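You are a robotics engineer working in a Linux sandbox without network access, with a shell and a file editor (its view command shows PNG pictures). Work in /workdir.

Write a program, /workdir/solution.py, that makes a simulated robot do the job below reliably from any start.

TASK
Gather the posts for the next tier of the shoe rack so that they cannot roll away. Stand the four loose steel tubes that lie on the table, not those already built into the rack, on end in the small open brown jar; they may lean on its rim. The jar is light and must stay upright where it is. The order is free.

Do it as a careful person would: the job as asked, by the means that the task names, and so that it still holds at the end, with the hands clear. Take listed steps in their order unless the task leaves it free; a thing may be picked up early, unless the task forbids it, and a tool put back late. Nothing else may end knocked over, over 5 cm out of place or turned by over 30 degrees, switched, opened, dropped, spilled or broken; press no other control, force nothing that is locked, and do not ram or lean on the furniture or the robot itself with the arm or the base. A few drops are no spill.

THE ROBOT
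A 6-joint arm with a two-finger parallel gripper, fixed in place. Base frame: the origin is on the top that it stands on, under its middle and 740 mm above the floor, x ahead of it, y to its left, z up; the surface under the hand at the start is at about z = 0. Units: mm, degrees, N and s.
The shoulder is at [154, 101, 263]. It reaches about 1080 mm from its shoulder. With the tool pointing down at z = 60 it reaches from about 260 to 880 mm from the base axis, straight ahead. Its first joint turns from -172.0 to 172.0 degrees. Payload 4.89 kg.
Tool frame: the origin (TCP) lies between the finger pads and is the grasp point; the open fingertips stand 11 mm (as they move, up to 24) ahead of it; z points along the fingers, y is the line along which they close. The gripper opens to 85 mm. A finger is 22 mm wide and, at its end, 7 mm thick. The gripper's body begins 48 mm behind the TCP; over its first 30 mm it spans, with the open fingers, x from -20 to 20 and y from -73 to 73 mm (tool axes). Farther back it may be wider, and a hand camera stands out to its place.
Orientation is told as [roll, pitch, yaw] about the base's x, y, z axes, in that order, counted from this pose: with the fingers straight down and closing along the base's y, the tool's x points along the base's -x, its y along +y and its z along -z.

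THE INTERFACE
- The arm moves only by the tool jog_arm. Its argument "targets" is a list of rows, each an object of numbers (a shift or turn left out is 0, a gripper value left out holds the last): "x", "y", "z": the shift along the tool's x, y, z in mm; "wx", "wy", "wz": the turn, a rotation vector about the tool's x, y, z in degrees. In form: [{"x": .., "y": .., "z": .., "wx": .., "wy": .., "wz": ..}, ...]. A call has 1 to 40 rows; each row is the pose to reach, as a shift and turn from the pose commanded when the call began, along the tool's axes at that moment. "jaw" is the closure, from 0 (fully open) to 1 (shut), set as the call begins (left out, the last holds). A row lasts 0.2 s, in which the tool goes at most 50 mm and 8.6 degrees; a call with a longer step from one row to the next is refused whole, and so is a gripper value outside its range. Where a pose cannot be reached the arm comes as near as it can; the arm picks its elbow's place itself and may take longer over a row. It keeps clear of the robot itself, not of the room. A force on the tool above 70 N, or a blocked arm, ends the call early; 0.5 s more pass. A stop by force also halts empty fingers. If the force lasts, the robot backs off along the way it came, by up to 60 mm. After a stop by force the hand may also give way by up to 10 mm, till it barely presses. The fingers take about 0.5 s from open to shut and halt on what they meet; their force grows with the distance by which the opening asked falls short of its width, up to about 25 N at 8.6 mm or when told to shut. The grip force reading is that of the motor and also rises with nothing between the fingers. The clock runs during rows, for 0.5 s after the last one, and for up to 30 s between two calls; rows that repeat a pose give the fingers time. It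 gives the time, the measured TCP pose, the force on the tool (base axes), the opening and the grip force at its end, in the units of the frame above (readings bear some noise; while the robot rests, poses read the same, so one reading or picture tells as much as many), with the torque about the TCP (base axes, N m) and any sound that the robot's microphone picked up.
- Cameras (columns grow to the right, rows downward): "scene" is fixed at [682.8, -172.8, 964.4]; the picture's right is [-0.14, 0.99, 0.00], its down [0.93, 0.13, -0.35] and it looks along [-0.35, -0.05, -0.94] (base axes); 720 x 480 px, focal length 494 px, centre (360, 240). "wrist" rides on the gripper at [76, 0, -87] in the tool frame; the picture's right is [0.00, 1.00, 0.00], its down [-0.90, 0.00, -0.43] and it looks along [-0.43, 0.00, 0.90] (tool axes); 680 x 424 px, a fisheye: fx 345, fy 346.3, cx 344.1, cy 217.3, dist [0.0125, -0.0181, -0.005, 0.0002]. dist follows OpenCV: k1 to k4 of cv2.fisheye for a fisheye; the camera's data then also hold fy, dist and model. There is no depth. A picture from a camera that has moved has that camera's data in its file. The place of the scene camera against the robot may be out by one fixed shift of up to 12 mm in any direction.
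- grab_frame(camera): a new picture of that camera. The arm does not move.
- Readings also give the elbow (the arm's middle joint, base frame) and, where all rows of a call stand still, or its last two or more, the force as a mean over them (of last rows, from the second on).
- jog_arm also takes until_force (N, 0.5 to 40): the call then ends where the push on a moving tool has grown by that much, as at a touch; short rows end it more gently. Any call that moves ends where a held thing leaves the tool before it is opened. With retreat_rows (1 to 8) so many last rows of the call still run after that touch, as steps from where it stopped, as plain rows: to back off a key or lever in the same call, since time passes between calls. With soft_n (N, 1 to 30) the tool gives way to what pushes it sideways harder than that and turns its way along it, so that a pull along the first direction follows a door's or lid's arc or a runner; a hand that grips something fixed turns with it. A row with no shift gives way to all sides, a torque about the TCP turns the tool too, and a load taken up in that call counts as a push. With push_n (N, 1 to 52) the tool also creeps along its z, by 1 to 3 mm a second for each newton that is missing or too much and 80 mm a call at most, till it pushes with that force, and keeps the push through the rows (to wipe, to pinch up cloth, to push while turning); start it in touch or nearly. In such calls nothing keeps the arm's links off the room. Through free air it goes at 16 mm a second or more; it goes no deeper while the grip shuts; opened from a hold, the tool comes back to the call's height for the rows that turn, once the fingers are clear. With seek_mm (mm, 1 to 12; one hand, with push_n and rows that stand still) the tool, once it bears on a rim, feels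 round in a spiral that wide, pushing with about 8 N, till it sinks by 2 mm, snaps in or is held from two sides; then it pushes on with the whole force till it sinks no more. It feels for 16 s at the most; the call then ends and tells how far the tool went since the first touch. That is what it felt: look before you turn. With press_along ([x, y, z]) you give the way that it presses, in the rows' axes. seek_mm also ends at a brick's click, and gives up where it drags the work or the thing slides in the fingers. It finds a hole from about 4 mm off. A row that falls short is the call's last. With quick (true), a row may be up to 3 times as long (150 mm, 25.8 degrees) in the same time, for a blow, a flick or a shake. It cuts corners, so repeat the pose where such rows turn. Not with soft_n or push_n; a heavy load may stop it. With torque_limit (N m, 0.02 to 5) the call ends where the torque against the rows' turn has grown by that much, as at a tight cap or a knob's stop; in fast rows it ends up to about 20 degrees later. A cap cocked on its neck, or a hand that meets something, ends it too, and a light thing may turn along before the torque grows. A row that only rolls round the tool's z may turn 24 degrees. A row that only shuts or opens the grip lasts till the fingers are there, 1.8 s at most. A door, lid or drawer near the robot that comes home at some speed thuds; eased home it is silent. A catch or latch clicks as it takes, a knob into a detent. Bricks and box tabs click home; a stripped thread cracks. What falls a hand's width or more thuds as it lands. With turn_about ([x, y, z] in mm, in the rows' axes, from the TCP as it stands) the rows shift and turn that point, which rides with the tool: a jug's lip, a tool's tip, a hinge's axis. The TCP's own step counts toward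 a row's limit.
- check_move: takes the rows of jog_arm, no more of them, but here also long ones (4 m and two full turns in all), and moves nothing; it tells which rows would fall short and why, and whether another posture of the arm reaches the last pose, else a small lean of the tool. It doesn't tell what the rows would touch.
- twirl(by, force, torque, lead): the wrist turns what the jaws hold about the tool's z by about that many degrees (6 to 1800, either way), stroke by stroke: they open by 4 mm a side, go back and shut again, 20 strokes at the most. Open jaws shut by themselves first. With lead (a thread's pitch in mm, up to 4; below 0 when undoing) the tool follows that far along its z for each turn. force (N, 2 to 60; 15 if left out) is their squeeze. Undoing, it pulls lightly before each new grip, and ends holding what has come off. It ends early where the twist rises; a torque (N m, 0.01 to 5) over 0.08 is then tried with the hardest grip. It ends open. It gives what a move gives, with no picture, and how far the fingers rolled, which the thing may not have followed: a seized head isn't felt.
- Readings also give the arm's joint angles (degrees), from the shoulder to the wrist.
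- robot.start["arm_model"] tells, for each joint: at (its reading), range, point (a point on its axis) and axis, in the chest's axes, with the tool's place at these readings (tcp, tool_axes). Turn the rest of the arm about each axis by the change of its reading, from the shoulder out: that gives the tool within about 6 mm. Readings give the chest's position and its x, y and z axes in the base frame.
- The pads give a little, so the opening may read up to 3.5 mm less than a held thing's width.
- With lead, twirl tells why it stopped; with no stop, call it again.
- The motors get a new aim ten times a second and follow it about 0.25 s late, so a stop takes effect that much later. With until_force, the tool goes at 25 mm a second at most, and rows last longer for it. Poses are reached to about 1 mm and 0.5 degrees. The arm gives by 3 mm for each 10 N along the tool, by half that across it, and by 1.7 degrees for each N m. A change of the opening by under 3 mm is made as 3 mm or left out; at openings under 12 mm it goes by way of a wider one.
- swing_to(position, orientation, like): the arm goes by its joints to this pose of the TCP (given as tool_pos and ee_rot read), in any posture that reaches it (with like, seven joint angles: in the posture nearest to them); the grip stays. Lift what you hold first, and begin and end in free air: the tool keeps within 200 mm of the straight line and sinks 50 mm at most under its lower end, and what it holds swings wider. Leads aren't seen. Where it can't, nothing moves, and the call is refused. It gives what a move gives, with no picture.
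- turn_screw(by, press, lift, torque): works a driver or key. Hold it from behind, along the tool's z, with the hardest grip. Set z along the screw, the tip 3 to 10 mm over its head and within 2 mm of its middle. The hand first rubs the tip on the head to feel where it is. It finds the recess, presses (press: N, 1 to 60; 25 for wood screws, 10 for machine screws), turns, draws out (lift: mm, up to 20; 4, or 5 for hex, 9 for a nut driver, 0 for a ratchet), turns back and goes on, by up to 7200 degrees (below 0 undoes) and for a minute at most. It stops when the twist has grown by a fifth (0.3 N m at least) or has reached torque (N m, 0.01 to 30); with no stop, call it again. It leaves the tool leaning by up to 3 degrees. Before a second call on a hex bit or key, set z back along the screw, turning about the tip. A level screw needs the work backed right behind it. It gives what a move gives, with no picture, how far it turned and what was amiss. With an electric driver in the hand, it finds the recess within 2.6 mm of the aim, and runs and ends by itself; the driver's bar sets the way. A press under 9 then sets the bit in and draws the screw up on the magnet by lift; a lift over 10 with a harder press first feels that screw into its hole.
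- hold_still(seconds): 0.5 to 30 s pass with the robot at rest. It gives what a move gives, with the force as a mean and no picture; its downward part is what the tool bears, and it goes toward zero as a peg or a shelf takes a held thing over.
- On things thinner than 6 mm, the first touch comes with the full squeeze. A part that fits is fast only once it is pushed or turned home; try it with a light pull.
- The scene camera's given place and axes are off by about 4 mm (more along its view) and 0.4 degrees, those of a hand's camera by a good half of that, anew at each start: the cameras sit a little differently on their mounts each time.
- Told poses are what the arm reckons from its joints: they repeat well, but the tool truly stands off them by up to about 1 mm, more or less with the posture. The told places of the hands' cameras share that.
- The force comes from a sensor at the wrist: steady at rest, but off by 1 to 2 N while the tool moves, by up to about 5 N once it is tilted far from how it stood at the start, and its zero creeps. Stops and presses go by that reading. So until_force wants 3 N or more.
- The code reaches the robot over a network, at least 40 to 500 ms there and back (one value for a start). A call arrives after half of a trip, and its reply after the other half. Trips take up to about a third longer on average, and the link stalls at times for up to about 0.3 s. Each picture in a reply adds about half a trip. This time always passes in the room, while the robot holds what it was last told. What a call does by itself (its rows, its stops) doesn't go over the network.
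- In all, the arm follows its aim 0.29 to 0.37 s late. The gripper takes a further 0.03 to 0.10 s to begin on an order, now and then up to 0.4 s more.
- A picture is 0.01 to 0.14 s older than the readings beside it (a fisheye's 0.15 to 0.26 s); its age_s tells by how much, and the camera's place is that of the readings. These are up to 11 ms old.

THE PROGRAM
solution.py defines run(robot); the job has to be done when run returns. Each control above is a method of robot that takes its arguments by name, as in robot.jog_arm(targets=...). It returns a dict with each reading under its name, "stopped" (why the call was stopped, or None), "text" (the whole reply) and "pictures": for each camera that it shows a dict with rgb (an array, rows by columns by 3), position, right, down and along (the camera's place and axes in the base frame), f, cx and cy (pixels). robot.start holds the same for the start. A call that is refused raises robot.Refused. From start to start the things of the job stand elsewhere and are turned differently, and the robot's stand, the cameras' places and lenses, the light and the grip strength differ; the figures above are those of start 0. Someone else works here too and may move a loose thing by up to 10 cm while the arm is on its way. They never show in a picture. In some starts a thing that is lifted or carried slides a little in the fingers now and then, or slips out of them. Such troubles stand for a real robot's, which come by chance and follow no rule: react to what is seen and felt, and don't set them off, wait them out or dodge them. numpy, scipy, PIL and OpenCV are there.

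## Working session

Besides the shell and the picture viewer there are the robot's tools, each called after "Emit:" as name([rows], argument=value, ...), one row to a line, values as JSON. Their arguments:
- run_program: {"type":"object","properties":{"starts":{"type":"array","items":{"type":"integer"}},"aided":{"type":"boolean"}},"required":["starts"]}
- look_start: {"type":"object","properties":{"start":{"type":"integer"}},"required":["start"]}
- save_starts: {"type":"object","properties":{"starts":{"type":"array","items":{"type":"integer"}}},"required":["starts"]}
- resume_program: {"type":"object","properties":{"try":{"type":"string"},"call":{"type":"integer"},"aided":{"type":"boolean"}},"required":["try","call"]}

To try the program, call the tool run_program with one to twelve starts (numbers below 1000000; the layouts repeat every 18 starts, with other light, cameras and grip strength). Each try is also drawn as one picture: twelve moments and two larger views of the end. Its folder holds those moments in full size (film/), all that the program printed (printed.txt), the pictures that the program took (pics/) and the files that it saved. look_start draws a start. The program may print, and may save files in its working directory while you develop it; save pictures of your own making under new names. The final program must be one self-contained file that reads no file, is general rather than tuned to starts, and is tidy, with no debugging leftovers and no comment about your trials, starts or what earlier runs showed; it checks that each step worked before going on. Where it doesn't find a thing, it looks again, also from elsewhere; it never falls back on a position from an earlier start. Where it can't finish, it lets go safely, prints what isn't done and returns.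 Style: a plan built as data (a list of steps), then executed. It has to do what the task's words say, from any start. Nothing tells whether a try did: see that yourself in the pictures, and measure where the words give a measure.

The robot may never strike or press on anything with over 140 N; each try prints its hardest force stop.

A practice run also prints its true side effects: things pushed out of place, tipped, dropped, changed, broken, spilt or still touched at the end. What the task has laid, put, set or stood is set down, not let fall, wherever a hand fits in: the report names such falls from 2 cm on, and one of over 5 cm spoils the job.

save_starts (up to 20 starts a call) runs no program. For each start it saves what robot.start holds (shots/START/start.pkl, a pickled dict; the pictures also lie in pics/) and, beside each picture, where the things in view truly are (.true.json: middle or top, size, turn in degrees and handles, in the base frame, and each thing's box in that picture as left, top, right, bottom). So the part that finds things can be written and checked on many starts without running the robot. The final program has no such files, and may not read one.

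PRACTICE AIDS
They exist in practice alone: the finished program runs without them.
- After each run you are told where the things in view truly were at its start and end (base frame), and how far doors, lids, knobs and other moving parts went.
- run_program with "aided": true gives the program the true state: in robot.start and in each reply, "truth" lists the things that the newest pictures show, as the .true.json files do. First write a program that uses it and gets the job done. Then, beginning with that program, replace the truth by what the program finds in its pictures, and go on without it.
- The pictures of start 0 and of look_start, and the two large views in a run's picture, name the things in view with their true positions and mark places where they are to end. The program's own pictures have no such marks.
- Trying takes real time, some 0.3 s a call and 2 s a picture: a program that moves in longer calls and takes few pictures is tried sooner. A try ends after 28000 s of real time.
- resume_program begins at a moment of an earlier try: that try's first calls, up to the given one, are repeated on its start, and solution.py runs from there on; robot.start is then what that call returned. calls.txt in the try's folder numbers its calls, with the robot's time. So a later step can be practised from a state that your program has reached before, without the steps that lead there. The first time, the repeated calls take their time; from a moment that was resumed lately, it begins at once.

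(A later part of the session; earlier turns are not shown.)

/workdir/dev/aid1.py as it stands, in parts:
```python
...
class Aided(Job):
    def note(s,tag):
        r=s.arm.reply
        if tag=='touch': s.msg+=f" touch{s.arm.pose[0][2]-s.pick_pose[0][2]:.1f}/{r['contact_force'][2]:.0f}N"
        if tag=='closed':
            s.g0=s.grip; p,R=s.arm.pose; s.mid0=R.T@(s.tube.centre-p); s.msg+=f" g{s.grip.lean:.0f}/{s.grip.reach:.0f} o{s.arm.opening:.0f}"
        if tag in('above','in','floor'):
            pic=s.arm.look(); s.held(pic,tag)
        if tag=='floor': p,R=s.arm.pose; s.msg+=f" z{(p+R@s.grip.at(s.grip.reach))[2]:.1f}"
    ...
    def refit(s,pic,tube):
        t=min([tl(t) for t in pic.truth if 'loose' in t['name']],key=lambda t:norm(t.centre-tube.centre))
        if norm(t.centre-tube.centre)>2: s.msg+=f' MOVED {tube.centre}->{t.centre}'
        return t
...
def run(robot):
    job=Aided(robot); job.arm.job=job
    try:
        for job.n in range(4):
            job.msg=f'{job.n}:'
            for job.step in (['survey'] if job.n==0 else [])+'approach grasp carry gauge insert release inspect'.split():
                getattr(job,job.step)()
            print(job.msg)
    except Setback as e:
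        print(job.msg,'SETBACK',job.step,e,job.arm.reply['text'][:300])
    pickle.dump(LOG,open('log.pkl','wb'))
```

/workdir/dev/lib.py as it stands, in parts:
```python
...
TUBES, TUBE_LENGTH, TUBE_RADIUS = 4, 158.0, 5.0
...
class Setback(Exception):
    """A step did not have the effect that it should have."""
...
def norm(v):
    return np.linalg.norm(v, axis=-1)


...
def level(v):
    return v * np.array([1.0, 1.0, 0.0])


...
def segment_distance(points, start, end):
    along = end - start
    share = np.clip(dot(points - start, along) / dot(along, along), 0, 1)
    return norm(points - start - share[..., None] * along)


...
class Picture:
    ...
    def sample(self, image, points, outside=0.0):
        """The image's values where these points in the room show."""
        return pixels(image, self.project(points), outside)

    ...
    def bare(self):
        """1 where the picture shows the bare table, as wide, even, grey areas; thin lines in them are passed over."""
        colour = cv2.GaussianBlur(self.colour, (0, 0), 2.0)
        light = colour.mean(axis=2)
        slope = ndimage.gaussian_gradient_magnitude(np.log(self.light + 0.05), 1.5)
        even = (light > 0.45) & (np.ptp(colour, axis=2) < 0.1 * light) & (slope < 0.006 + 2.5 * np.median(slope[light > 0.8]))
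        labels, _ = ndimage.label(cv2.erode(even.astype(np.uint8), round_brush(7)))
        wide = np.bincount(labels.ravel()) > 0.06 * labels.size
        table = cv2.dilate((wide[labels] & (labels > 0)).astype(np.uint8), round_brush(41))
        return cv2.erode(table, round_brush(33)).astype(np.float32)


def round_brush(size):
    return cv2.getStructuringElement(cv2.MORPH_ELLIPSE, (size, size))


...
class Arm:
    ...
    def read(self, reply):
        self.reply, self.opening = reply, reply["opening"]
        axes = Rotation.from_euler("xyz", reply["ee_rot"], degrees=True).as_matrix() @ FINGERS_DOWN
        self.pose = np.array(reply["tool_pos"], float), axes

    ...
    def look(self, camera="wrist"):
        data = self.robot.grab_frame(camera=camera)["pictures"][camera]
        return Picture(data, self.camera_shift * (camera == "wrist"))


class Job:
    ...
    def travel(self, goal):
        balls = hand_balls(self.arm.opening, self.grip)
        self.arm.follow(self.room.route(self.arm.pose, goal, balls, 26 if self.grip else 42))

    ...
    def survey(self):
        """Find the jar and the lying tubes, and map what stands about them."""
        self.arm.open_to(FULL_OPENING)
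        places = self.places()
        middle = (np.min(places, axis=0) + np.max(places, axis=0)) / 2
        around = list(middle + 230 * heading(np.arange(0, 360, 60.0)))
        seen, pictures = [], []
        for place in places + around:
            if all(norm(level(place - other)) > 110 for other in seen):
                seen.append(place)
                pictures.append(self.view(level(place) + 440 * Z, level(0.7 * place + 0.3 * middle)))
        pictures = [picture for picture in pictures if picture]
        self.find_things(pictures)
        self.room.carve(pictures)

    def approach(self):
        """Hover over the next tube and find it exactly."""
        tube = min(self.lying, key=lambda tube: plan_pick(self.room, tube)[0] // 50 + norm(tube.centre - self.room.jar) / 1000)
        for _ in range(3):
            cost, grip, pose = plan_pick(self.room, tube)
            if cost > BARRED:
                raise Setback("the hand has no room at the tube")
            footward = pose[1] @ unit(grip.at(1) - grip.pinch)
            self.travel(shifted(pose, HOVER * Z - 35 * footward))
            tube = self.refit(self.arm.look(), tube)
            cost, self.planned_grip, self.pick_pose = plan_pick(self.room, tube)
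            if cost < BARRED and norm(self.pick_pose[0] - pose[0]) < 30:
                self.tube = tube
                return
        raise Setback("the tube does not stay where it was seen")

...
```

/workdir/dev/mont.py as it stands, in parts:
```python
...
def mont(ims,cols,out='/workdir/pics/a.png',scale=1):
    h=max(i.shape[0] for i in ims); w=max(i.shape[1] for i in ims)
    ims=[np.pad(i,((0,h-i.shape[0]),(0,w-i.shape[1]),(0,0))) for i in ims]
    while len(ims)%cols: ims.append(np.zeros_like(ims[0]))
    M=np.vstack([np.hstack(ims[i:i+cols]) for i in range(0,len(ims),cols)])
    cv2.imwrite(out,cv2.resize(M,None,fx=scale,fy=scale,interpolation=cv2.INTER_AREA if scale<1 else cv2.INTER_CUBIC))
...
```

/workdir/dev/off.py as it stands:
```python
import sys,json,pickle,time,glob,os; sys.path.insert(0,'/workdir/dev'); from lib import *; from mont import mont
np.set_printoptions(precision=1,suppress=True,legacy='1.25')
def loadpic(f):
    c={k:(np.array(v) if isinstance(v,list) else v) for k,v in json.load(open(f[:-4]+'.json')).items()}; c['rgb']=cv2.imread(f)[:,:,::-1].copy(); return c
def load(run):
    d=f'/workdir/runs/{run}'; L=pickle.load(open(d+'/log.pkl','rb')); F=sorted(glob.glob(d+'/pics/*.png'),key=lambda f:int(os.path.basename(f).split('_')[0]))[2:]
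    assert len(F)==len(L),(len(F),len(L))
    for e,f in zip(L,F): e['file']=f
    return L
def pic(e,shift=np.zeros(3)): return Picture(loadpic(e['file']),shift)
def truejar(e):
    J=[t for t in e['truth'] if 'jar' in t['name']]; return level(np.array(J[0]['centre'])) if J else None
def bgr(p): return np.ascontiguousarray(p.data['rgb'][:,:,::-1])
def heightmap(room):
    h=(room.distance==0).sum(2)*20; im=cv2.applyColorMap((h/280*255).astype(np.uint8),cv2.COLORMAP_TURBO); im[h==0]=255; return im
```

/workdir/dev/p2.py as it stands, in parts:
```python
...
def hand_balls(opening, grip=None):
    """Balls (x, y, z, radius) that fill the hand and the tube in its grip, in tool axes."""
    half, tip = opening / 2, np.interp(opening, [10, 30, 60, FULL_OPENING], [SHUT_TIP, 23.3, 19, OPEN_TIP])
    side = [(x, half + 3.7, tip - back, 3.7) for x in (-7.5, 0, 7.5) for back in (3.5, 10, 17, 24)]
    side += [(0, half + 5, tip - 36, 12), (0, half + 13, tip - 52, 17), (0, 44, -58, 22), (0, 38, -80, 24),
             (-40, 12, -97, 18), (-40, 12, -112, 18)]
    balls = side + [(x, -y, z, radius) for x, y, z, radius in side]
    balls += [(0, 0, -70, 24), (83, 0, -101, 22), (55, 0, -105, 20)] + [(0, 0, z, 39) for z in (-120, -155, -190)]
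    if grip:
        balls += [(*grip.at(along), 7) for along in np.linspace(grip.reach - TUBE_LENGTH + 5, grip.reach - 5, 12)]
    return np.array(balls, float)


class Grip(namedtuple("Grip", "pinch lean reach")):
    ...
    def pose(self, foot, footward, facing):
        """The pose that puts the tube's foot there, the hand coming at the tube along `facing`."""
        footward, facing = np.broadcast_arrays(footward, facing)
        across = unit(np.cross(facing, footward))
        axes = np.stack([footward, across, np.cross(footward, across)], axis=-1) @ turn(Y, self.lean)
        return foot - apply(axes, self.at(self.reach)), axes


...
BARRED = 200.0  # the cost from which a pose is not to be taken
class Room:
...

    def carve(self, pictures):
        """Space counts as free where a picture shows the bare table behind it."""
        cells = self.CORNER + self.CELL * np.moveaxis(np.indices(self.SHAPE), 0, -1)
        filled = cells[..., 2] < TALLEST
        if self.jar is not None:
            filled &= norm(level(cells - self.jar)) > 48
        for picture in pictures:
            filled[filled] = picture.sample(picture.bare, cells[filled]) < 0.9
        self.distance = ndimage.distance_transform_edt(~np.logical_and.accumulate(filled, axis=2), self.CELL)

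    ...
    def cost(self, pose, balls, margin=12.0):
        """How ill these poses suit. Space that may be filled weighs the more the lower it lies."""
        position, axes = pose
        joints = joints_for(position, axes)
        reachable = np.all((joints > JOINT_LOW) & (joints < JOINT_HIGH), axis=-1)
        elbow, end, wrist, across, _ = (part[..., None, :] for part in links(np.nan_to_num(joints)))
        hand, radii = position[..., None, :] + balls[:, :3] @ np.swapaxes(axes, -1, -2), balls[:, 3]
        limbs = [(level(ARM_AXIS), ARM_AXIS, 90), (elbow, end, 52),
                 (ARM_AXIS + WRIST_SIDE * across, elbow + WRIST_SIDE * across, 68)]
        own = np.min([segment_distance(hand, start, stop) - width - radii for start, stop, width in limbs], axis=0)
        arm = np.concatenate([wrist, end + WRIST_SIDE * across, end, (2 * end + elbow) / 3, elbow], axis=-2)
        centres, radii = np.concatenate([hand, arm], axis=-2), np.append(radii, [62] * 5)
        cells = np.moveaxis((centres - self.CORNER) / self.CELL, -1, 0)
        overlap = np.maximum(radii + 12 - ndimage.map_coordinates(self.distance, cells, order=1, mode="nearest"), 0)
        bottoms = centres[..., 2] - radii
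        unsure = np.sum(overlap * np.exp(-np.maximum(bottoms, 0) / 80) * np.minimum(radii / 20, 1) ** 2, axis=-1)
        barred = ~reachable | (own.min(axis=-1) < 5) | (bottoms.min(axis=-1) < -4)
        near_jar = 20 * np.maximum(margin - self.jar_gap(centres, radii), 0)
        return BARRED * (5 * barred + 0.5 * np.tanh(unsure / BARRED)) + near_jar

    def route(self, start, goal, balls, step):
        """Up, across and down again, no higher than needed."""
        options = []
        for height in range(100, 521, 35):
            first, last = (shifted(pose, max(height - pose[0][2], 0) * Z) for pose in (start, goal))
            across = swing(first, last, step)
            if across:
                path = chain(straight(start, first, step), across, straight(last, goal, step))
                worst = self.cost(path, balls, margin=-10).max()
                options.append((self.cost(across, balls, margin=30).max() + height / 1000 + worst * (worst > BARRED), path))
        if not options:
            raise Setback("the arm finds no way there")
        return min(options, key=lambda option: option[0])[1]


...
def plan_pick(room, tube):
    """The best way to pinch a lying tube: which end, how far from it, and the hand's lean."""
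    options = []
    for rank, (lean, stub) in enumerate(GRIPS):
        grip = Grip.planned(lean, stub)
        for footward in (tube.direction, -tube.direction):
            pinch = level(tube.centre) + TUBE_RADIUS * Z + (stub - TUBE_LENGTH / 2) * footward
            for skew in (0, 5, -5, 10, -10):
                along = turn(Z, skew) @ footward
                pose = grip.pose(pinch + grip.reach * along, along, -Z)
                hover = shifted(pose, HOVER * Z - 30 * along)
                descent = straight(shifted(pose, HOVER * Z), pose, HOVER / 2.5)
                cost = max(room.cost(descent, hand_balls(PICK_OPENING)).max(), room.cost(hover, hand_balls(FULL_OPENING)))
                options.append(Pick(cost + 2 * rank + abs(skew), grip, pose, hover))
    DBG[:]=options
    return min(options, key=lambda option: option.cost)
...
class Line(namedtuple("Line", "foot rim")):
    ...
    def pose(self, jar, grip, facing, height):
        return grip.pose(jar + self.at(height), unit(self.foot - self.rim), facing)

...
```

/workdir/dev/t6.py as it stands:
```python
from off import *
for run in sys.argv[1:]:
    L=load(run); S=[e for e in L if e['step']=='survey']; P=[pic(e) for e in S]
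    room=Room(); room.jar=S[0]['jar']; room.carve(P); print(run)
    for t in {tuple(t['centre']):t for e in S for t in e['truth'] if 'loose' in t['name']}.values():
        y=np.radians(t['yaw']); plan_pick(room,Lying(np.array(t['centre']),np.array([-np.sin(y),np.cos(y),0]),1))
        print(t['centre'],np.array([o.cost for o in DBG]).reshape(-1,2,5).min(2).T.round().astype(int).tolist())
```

View /workdir/pics/a.png

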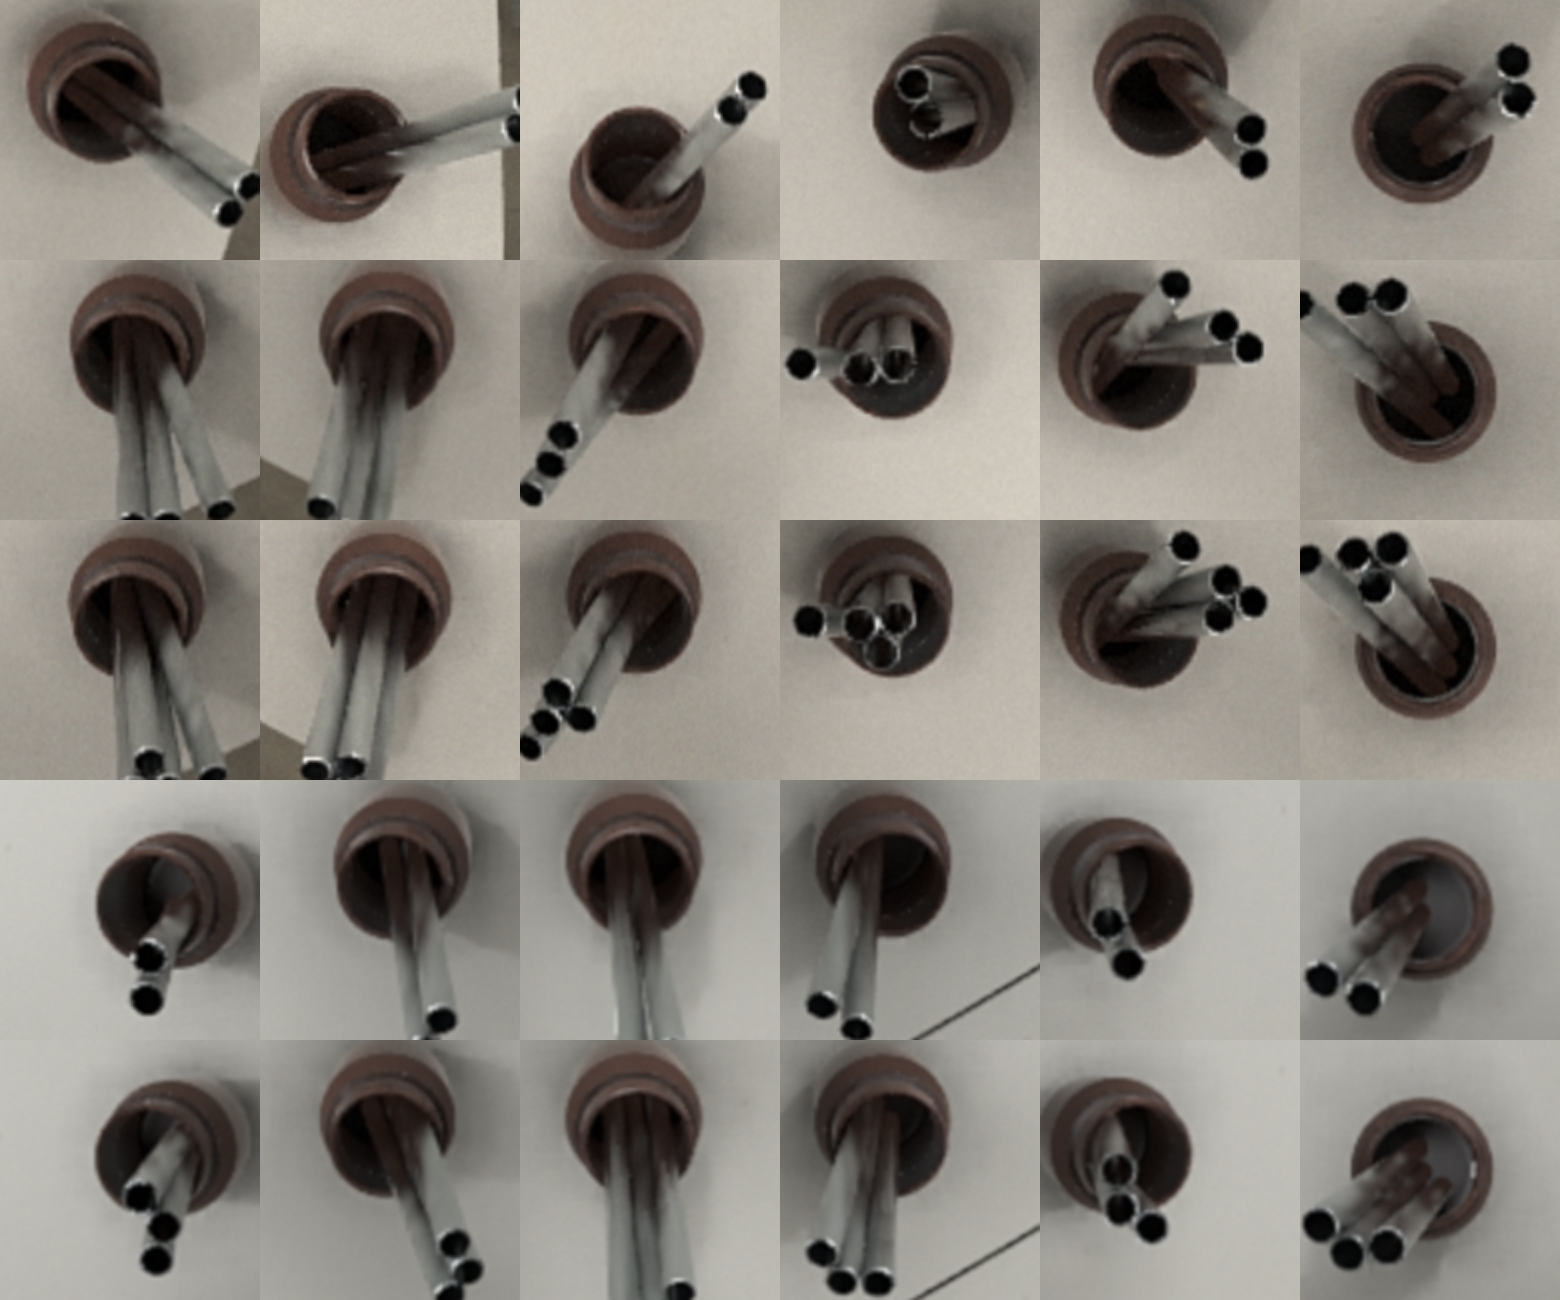

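```bash
cd /workdir/dev; python - <<'EOF'
s=open('p2.py').read()
s=s.replace('''    side += [(0, half + 5, tip - 36, 12), (0, half + 13, tip - 52, 17), (0, 44, -58, 22), (0, 38, -80, 24),
             (-40, 12, -97, 18), (-40, 12, -112, 18)]
''','''    side += [(x, y, z, 16) for x in (-7, 7) for y, z in np.linspace((half + 13, tip - 51), (56, -68), 3)]
    side += [(0, half + 5, tip - 36, 12), (0, 36, -82, 25), (-40, 12, -97, 18), (-40, 12, -112, 18)]
''')
s=s.replace('''        overlap = np.maximum(radii + 12 - ndimage''','''        overlap = np.maximum(radii + 15 - ndimage''')
s=s.replace('''        unsure = np.sum(overlap * np.exp(-np.maximum(bottoms, 0) / 80) * np.minimum(radii / 20, 1) ** 2, axis=-1)
''','''        overlap = np.minimum(overlap ** 2 / 10, 2 * overlap) * np.minimum(radii / 15, 1) ** 2
        unsure = np.sum(overlap * np.exp(-np.maximum(bottoms, 0) / 55), axis=-1)
''').replace('np.tanh(unsure / BARRED)','np.tanh(2 * unsure / BARRED)')
s=s.replace('''    def carve(self, pictures):''','''    def carve(self, pictures, lying=()):''').replace('''        for picture in pictures:
            filled[filled]''','''        for tube in lying:
            ends = (tube.centre + side * (TUBE_LENGTH / 2 - 15) * tube.direction for side in (1, -1))
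            filled[..., 0] &= segment_distance(cells[..., 0, :], *ends) > 25
        for picture in pictures:
            filled[filled]''')
s=s.replace("cost + 2 * rank + abs(skew)","cost + 1.5 * rank + abs(skew)").replace("+ height / 1000 +","+ height / 2000 +")
open('p2.py','w').write(s)
s=open('p3.py').read()
s=s.replace("self.room.carve(pictures)","self.room.carve(pictures, self.lying)")
a=s.index('        tube = min(self.lying'); b=s.index('        raise Setback("the tube does not stay')
s=s[:a]+'''        tube = min(self.lying, key=lambda tube: plan_pick(self.room, tube).cost // 100 + norm(tube.centre - self.room.jar) / 1000)
        for _ in range(3):
            pick = plan_pick(self.room, tube)
            if pick.cost > BARRED:
                raise Setback("the hand has no room at the tube")
            self.travel(pick.hover)
            tube = self.refit(self.arm.look(), tube)
            again = plan_pick(self.room, tube)
            self.planned_grip, self.pick_pose = again.grip, again.pose
            if again.cost < BARRED and norm(again.pose[0] - pick.pose[0]) < 30:
                self.tube = tube; self.msg += f" c{again.cost:.0f}"
                return
'''+s[b:]
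open('p3.py','w').write(s)
s=open('aid1.py').read()
s=s.replace('''        if tag in('above','in','floor'):''','''        if tag in('above','floor'):''').replace("job.arm.reply['text'][:300]","job.arm.reply['tool_pos'],job.arm.reply['ee_rot']")
open('aid1.py','w').write(s)
EOF
cat p1.py p2.py p3.py > lib.py; cat lib.py aid1.py > ../solution.py
sed -i 's/room.carve(P); print(run)/TT=[Lying(np.array(t["centre"]),heading(t["yaw"]+90),1) for t in {tuple(t["centre"]):t for e in S for t in e["truth"] if "loose" in t["name"]}.values()]; room.carve(P,TT); print(run)/' t6.py; python t6.py 009_start5 009_start0 009_start9
```

```text
009_start5
[501.0, 21.0, 5.0] [[97, 97, 100, 102, 101], [76, 66, 90, 85, 85]]
[544.0, -22.0, 5.0] [[319, 103, 550, 142, 6], [36, 14, 60, 33, 8]]
[586.0, -64.0, 5.0] [[600, 494, 603, 604, 35], [13, 17, 12, 26, 23]]
[516.0, -262.0, 5.0] [[6, 4, 9, 10, 6], [94, 54, 101, 94, 10]]
009_start0
[537.0, -15.0, 5.0] [[91, 87, 96, 93, 90], [96, 91, 101, 101, 97]]
[579.0, -57.0, 5.0] [[0, 3, 3, 5, 9], [8, 4, 25, 12, 8]]
[622.0, -99.0, 5.0] [[0, 2, 3, 8, 9], [9, 15, 5, 20, 22]]
[551.0, -297.0, 5.0] [[33, 4, 284, 10, 6], [96, 66, 102, 97, 25]]
009_start9
[156.0, 678.0, 5.0] [[55, 57, 43, 67, 60], [57, 40, 87, 61, 67]]
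[199.0, 720.0, 5.0] [[0, 2, 3, 4, 6], [10, 3, 66, 8, 6]]
[241.0, 763.0, 5.0] [[25, 60, 14, 55, 87], [1005, 49, 1009, 48, 84]]
[439.0, 692.0, 5.0] [[11, 7, 13, 16, 7], [100, 98, 103, 104, 75]]
```

```bash
cd /workdir/dev; cat > t5.py <<'EOF'
from off import *
ims=[]
for run in sys.argv[1:]:
    L=load(run); S=[e for e in L if e['step']=='survey']; P=[pic(e) for e in S]
    t0=time.time()
    c=level(np.mean([p.position for p in P],axis=0))
    cells=c+np.array([2.5,2.5,10.])*(np.moveaxis(np.indices((360,360,1)),0,-1)-[180,180,0])[:,:,0]
    hand=cv2.dilate((np.percentile([p.light for p in P],85,axis=0)<.45).astype(np.uint8),round_brush(9))>0
    T=np.array([p.sample(np.where(hand,np.nan,np.log(p.light+.15)).astype(np.float32),cells,np.nan) for p in P])
    D=ndimage.gaussian_filter(T,(0,1,1))-ndimage.gaussian_filter(T,(0,2.5,2.5))
    n=np.isfinite(D).sum(0); D=np.nan_to_num(D); D=D/(np.sqrt(ndimage.uniform_filter(D*D,(1,11,11)).clip(0))+.01)
    own=(D*D).sum(0); cross=(D.sum(0)**2-own)/np.maximum(n-1,1)
    corr=ndimage.uniform_filter(cross,13)/(ndimage.uniform_filter(own,13)+.3)
    print(time.time()-t0)
    ims.append(np.clip(np.nan_to_num(np.nanmedian(np.exp(T),0))*180,0,255).astype(np.uint8)[...,None].repeat(3,2))
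    ims.append(cv2.applyColorMap((corr.clip(0,1)*255).astype(np.uint8),cv2.COLORMAP_TURBO))
    im=ims[-2].copy(); im[corr>.4,1]=255; ims.append(im)
mont(ims,3)
EOF
python t5.py 009_start5 009_start0 009_start9 2>&1 | grep -v -i warn
```

```text
  ims.append(np.clip(np.nan_to_num(np.nanmedian(np.exp(T),0))*180,0,255).astype(np.uint8)[...,None].repeat(3,2))
0.09209299087524414
0.06798171997070312
0.05687880516052246
```

View /workdir/pics/a.png

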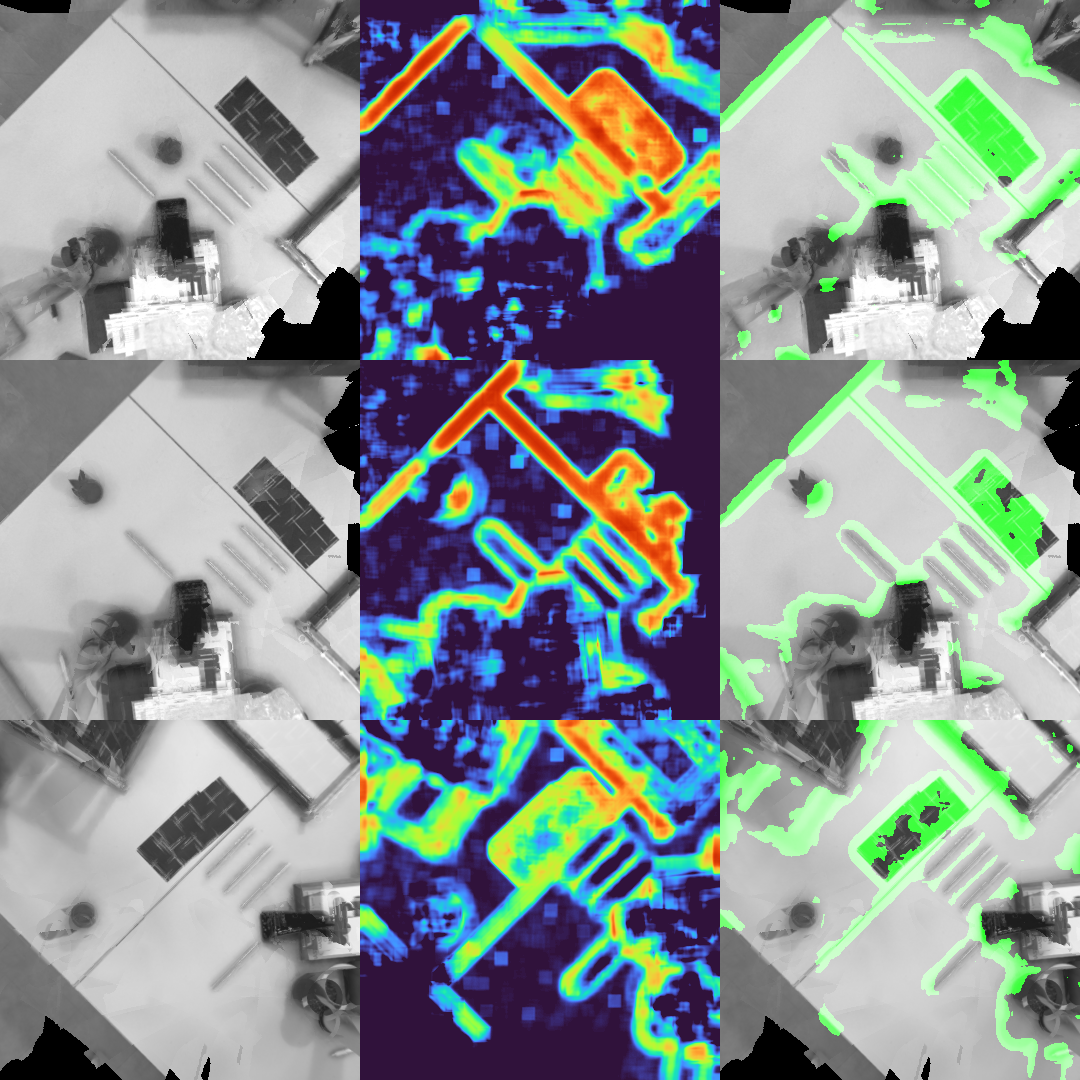

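```bash
cd /workdir/dev; sed -i 's/round_brush(41))/round_brush(29))/; s/round_brush(33))/round_brush(27))/' p1.py; cat p1.py p2.py p3.py > lib.py; cat lib.py aid1.py > ../solution.py; python t6.py 009_start5 009_start0 009_start9
```

```text
009_start5
[501.0, 21.0, 5.0] [[97, 97, 100, 102, 101], [96, 86, 100, 100, 92]]
[544.0, -22.0, 5.0] [[319, 103, 551, 142, 6], [47, 17, 80, 39, 9]]
[586.0, -64.0, 5.0] [[600, 504, 603, 607, 42], [31, 29, 20, 44, 41]]
[516.0, -262.0, 5.0] [[6, 4, 10, 10, 6], [96, 72, 102, 97, 21]]
009_start0
[537.0, -15.0, 5.0] [[94, 92, 97, 99, 95], [98, 97, 102, 103, 100]]
[579.0, -57.0, 5.0] [[0, 3, 3, 5, 9], [17, 6, 45, 14, 8]]
[622.0, -99.0, 5.0] [[2, 10, 3, 14, 20], [15, 27, 6, 29, 46]]
[551.0, -297.0, 5.0] [[33, 4, 284, 10, 6], [98, 80, 102, 99, 35]]
009_start9
[156.0, 678.0, 5.0] [[85, 91, 63, 97, 97], [85, 65, 98, 88, 94]]
[199.0, 720.0, 5.0] [[0, 2, 3, 4, 6], [26, 3, 85, 11, 6]]
[241.0, 763.0, 5.0] [[70, 92, 32, 95, 94], [1005, 51, 1010, 49, 90]]
[439.0, 692.0, 5.0] [[11, 7, 13, 16, 8], [100, 100, 103, 104, 83]]
```

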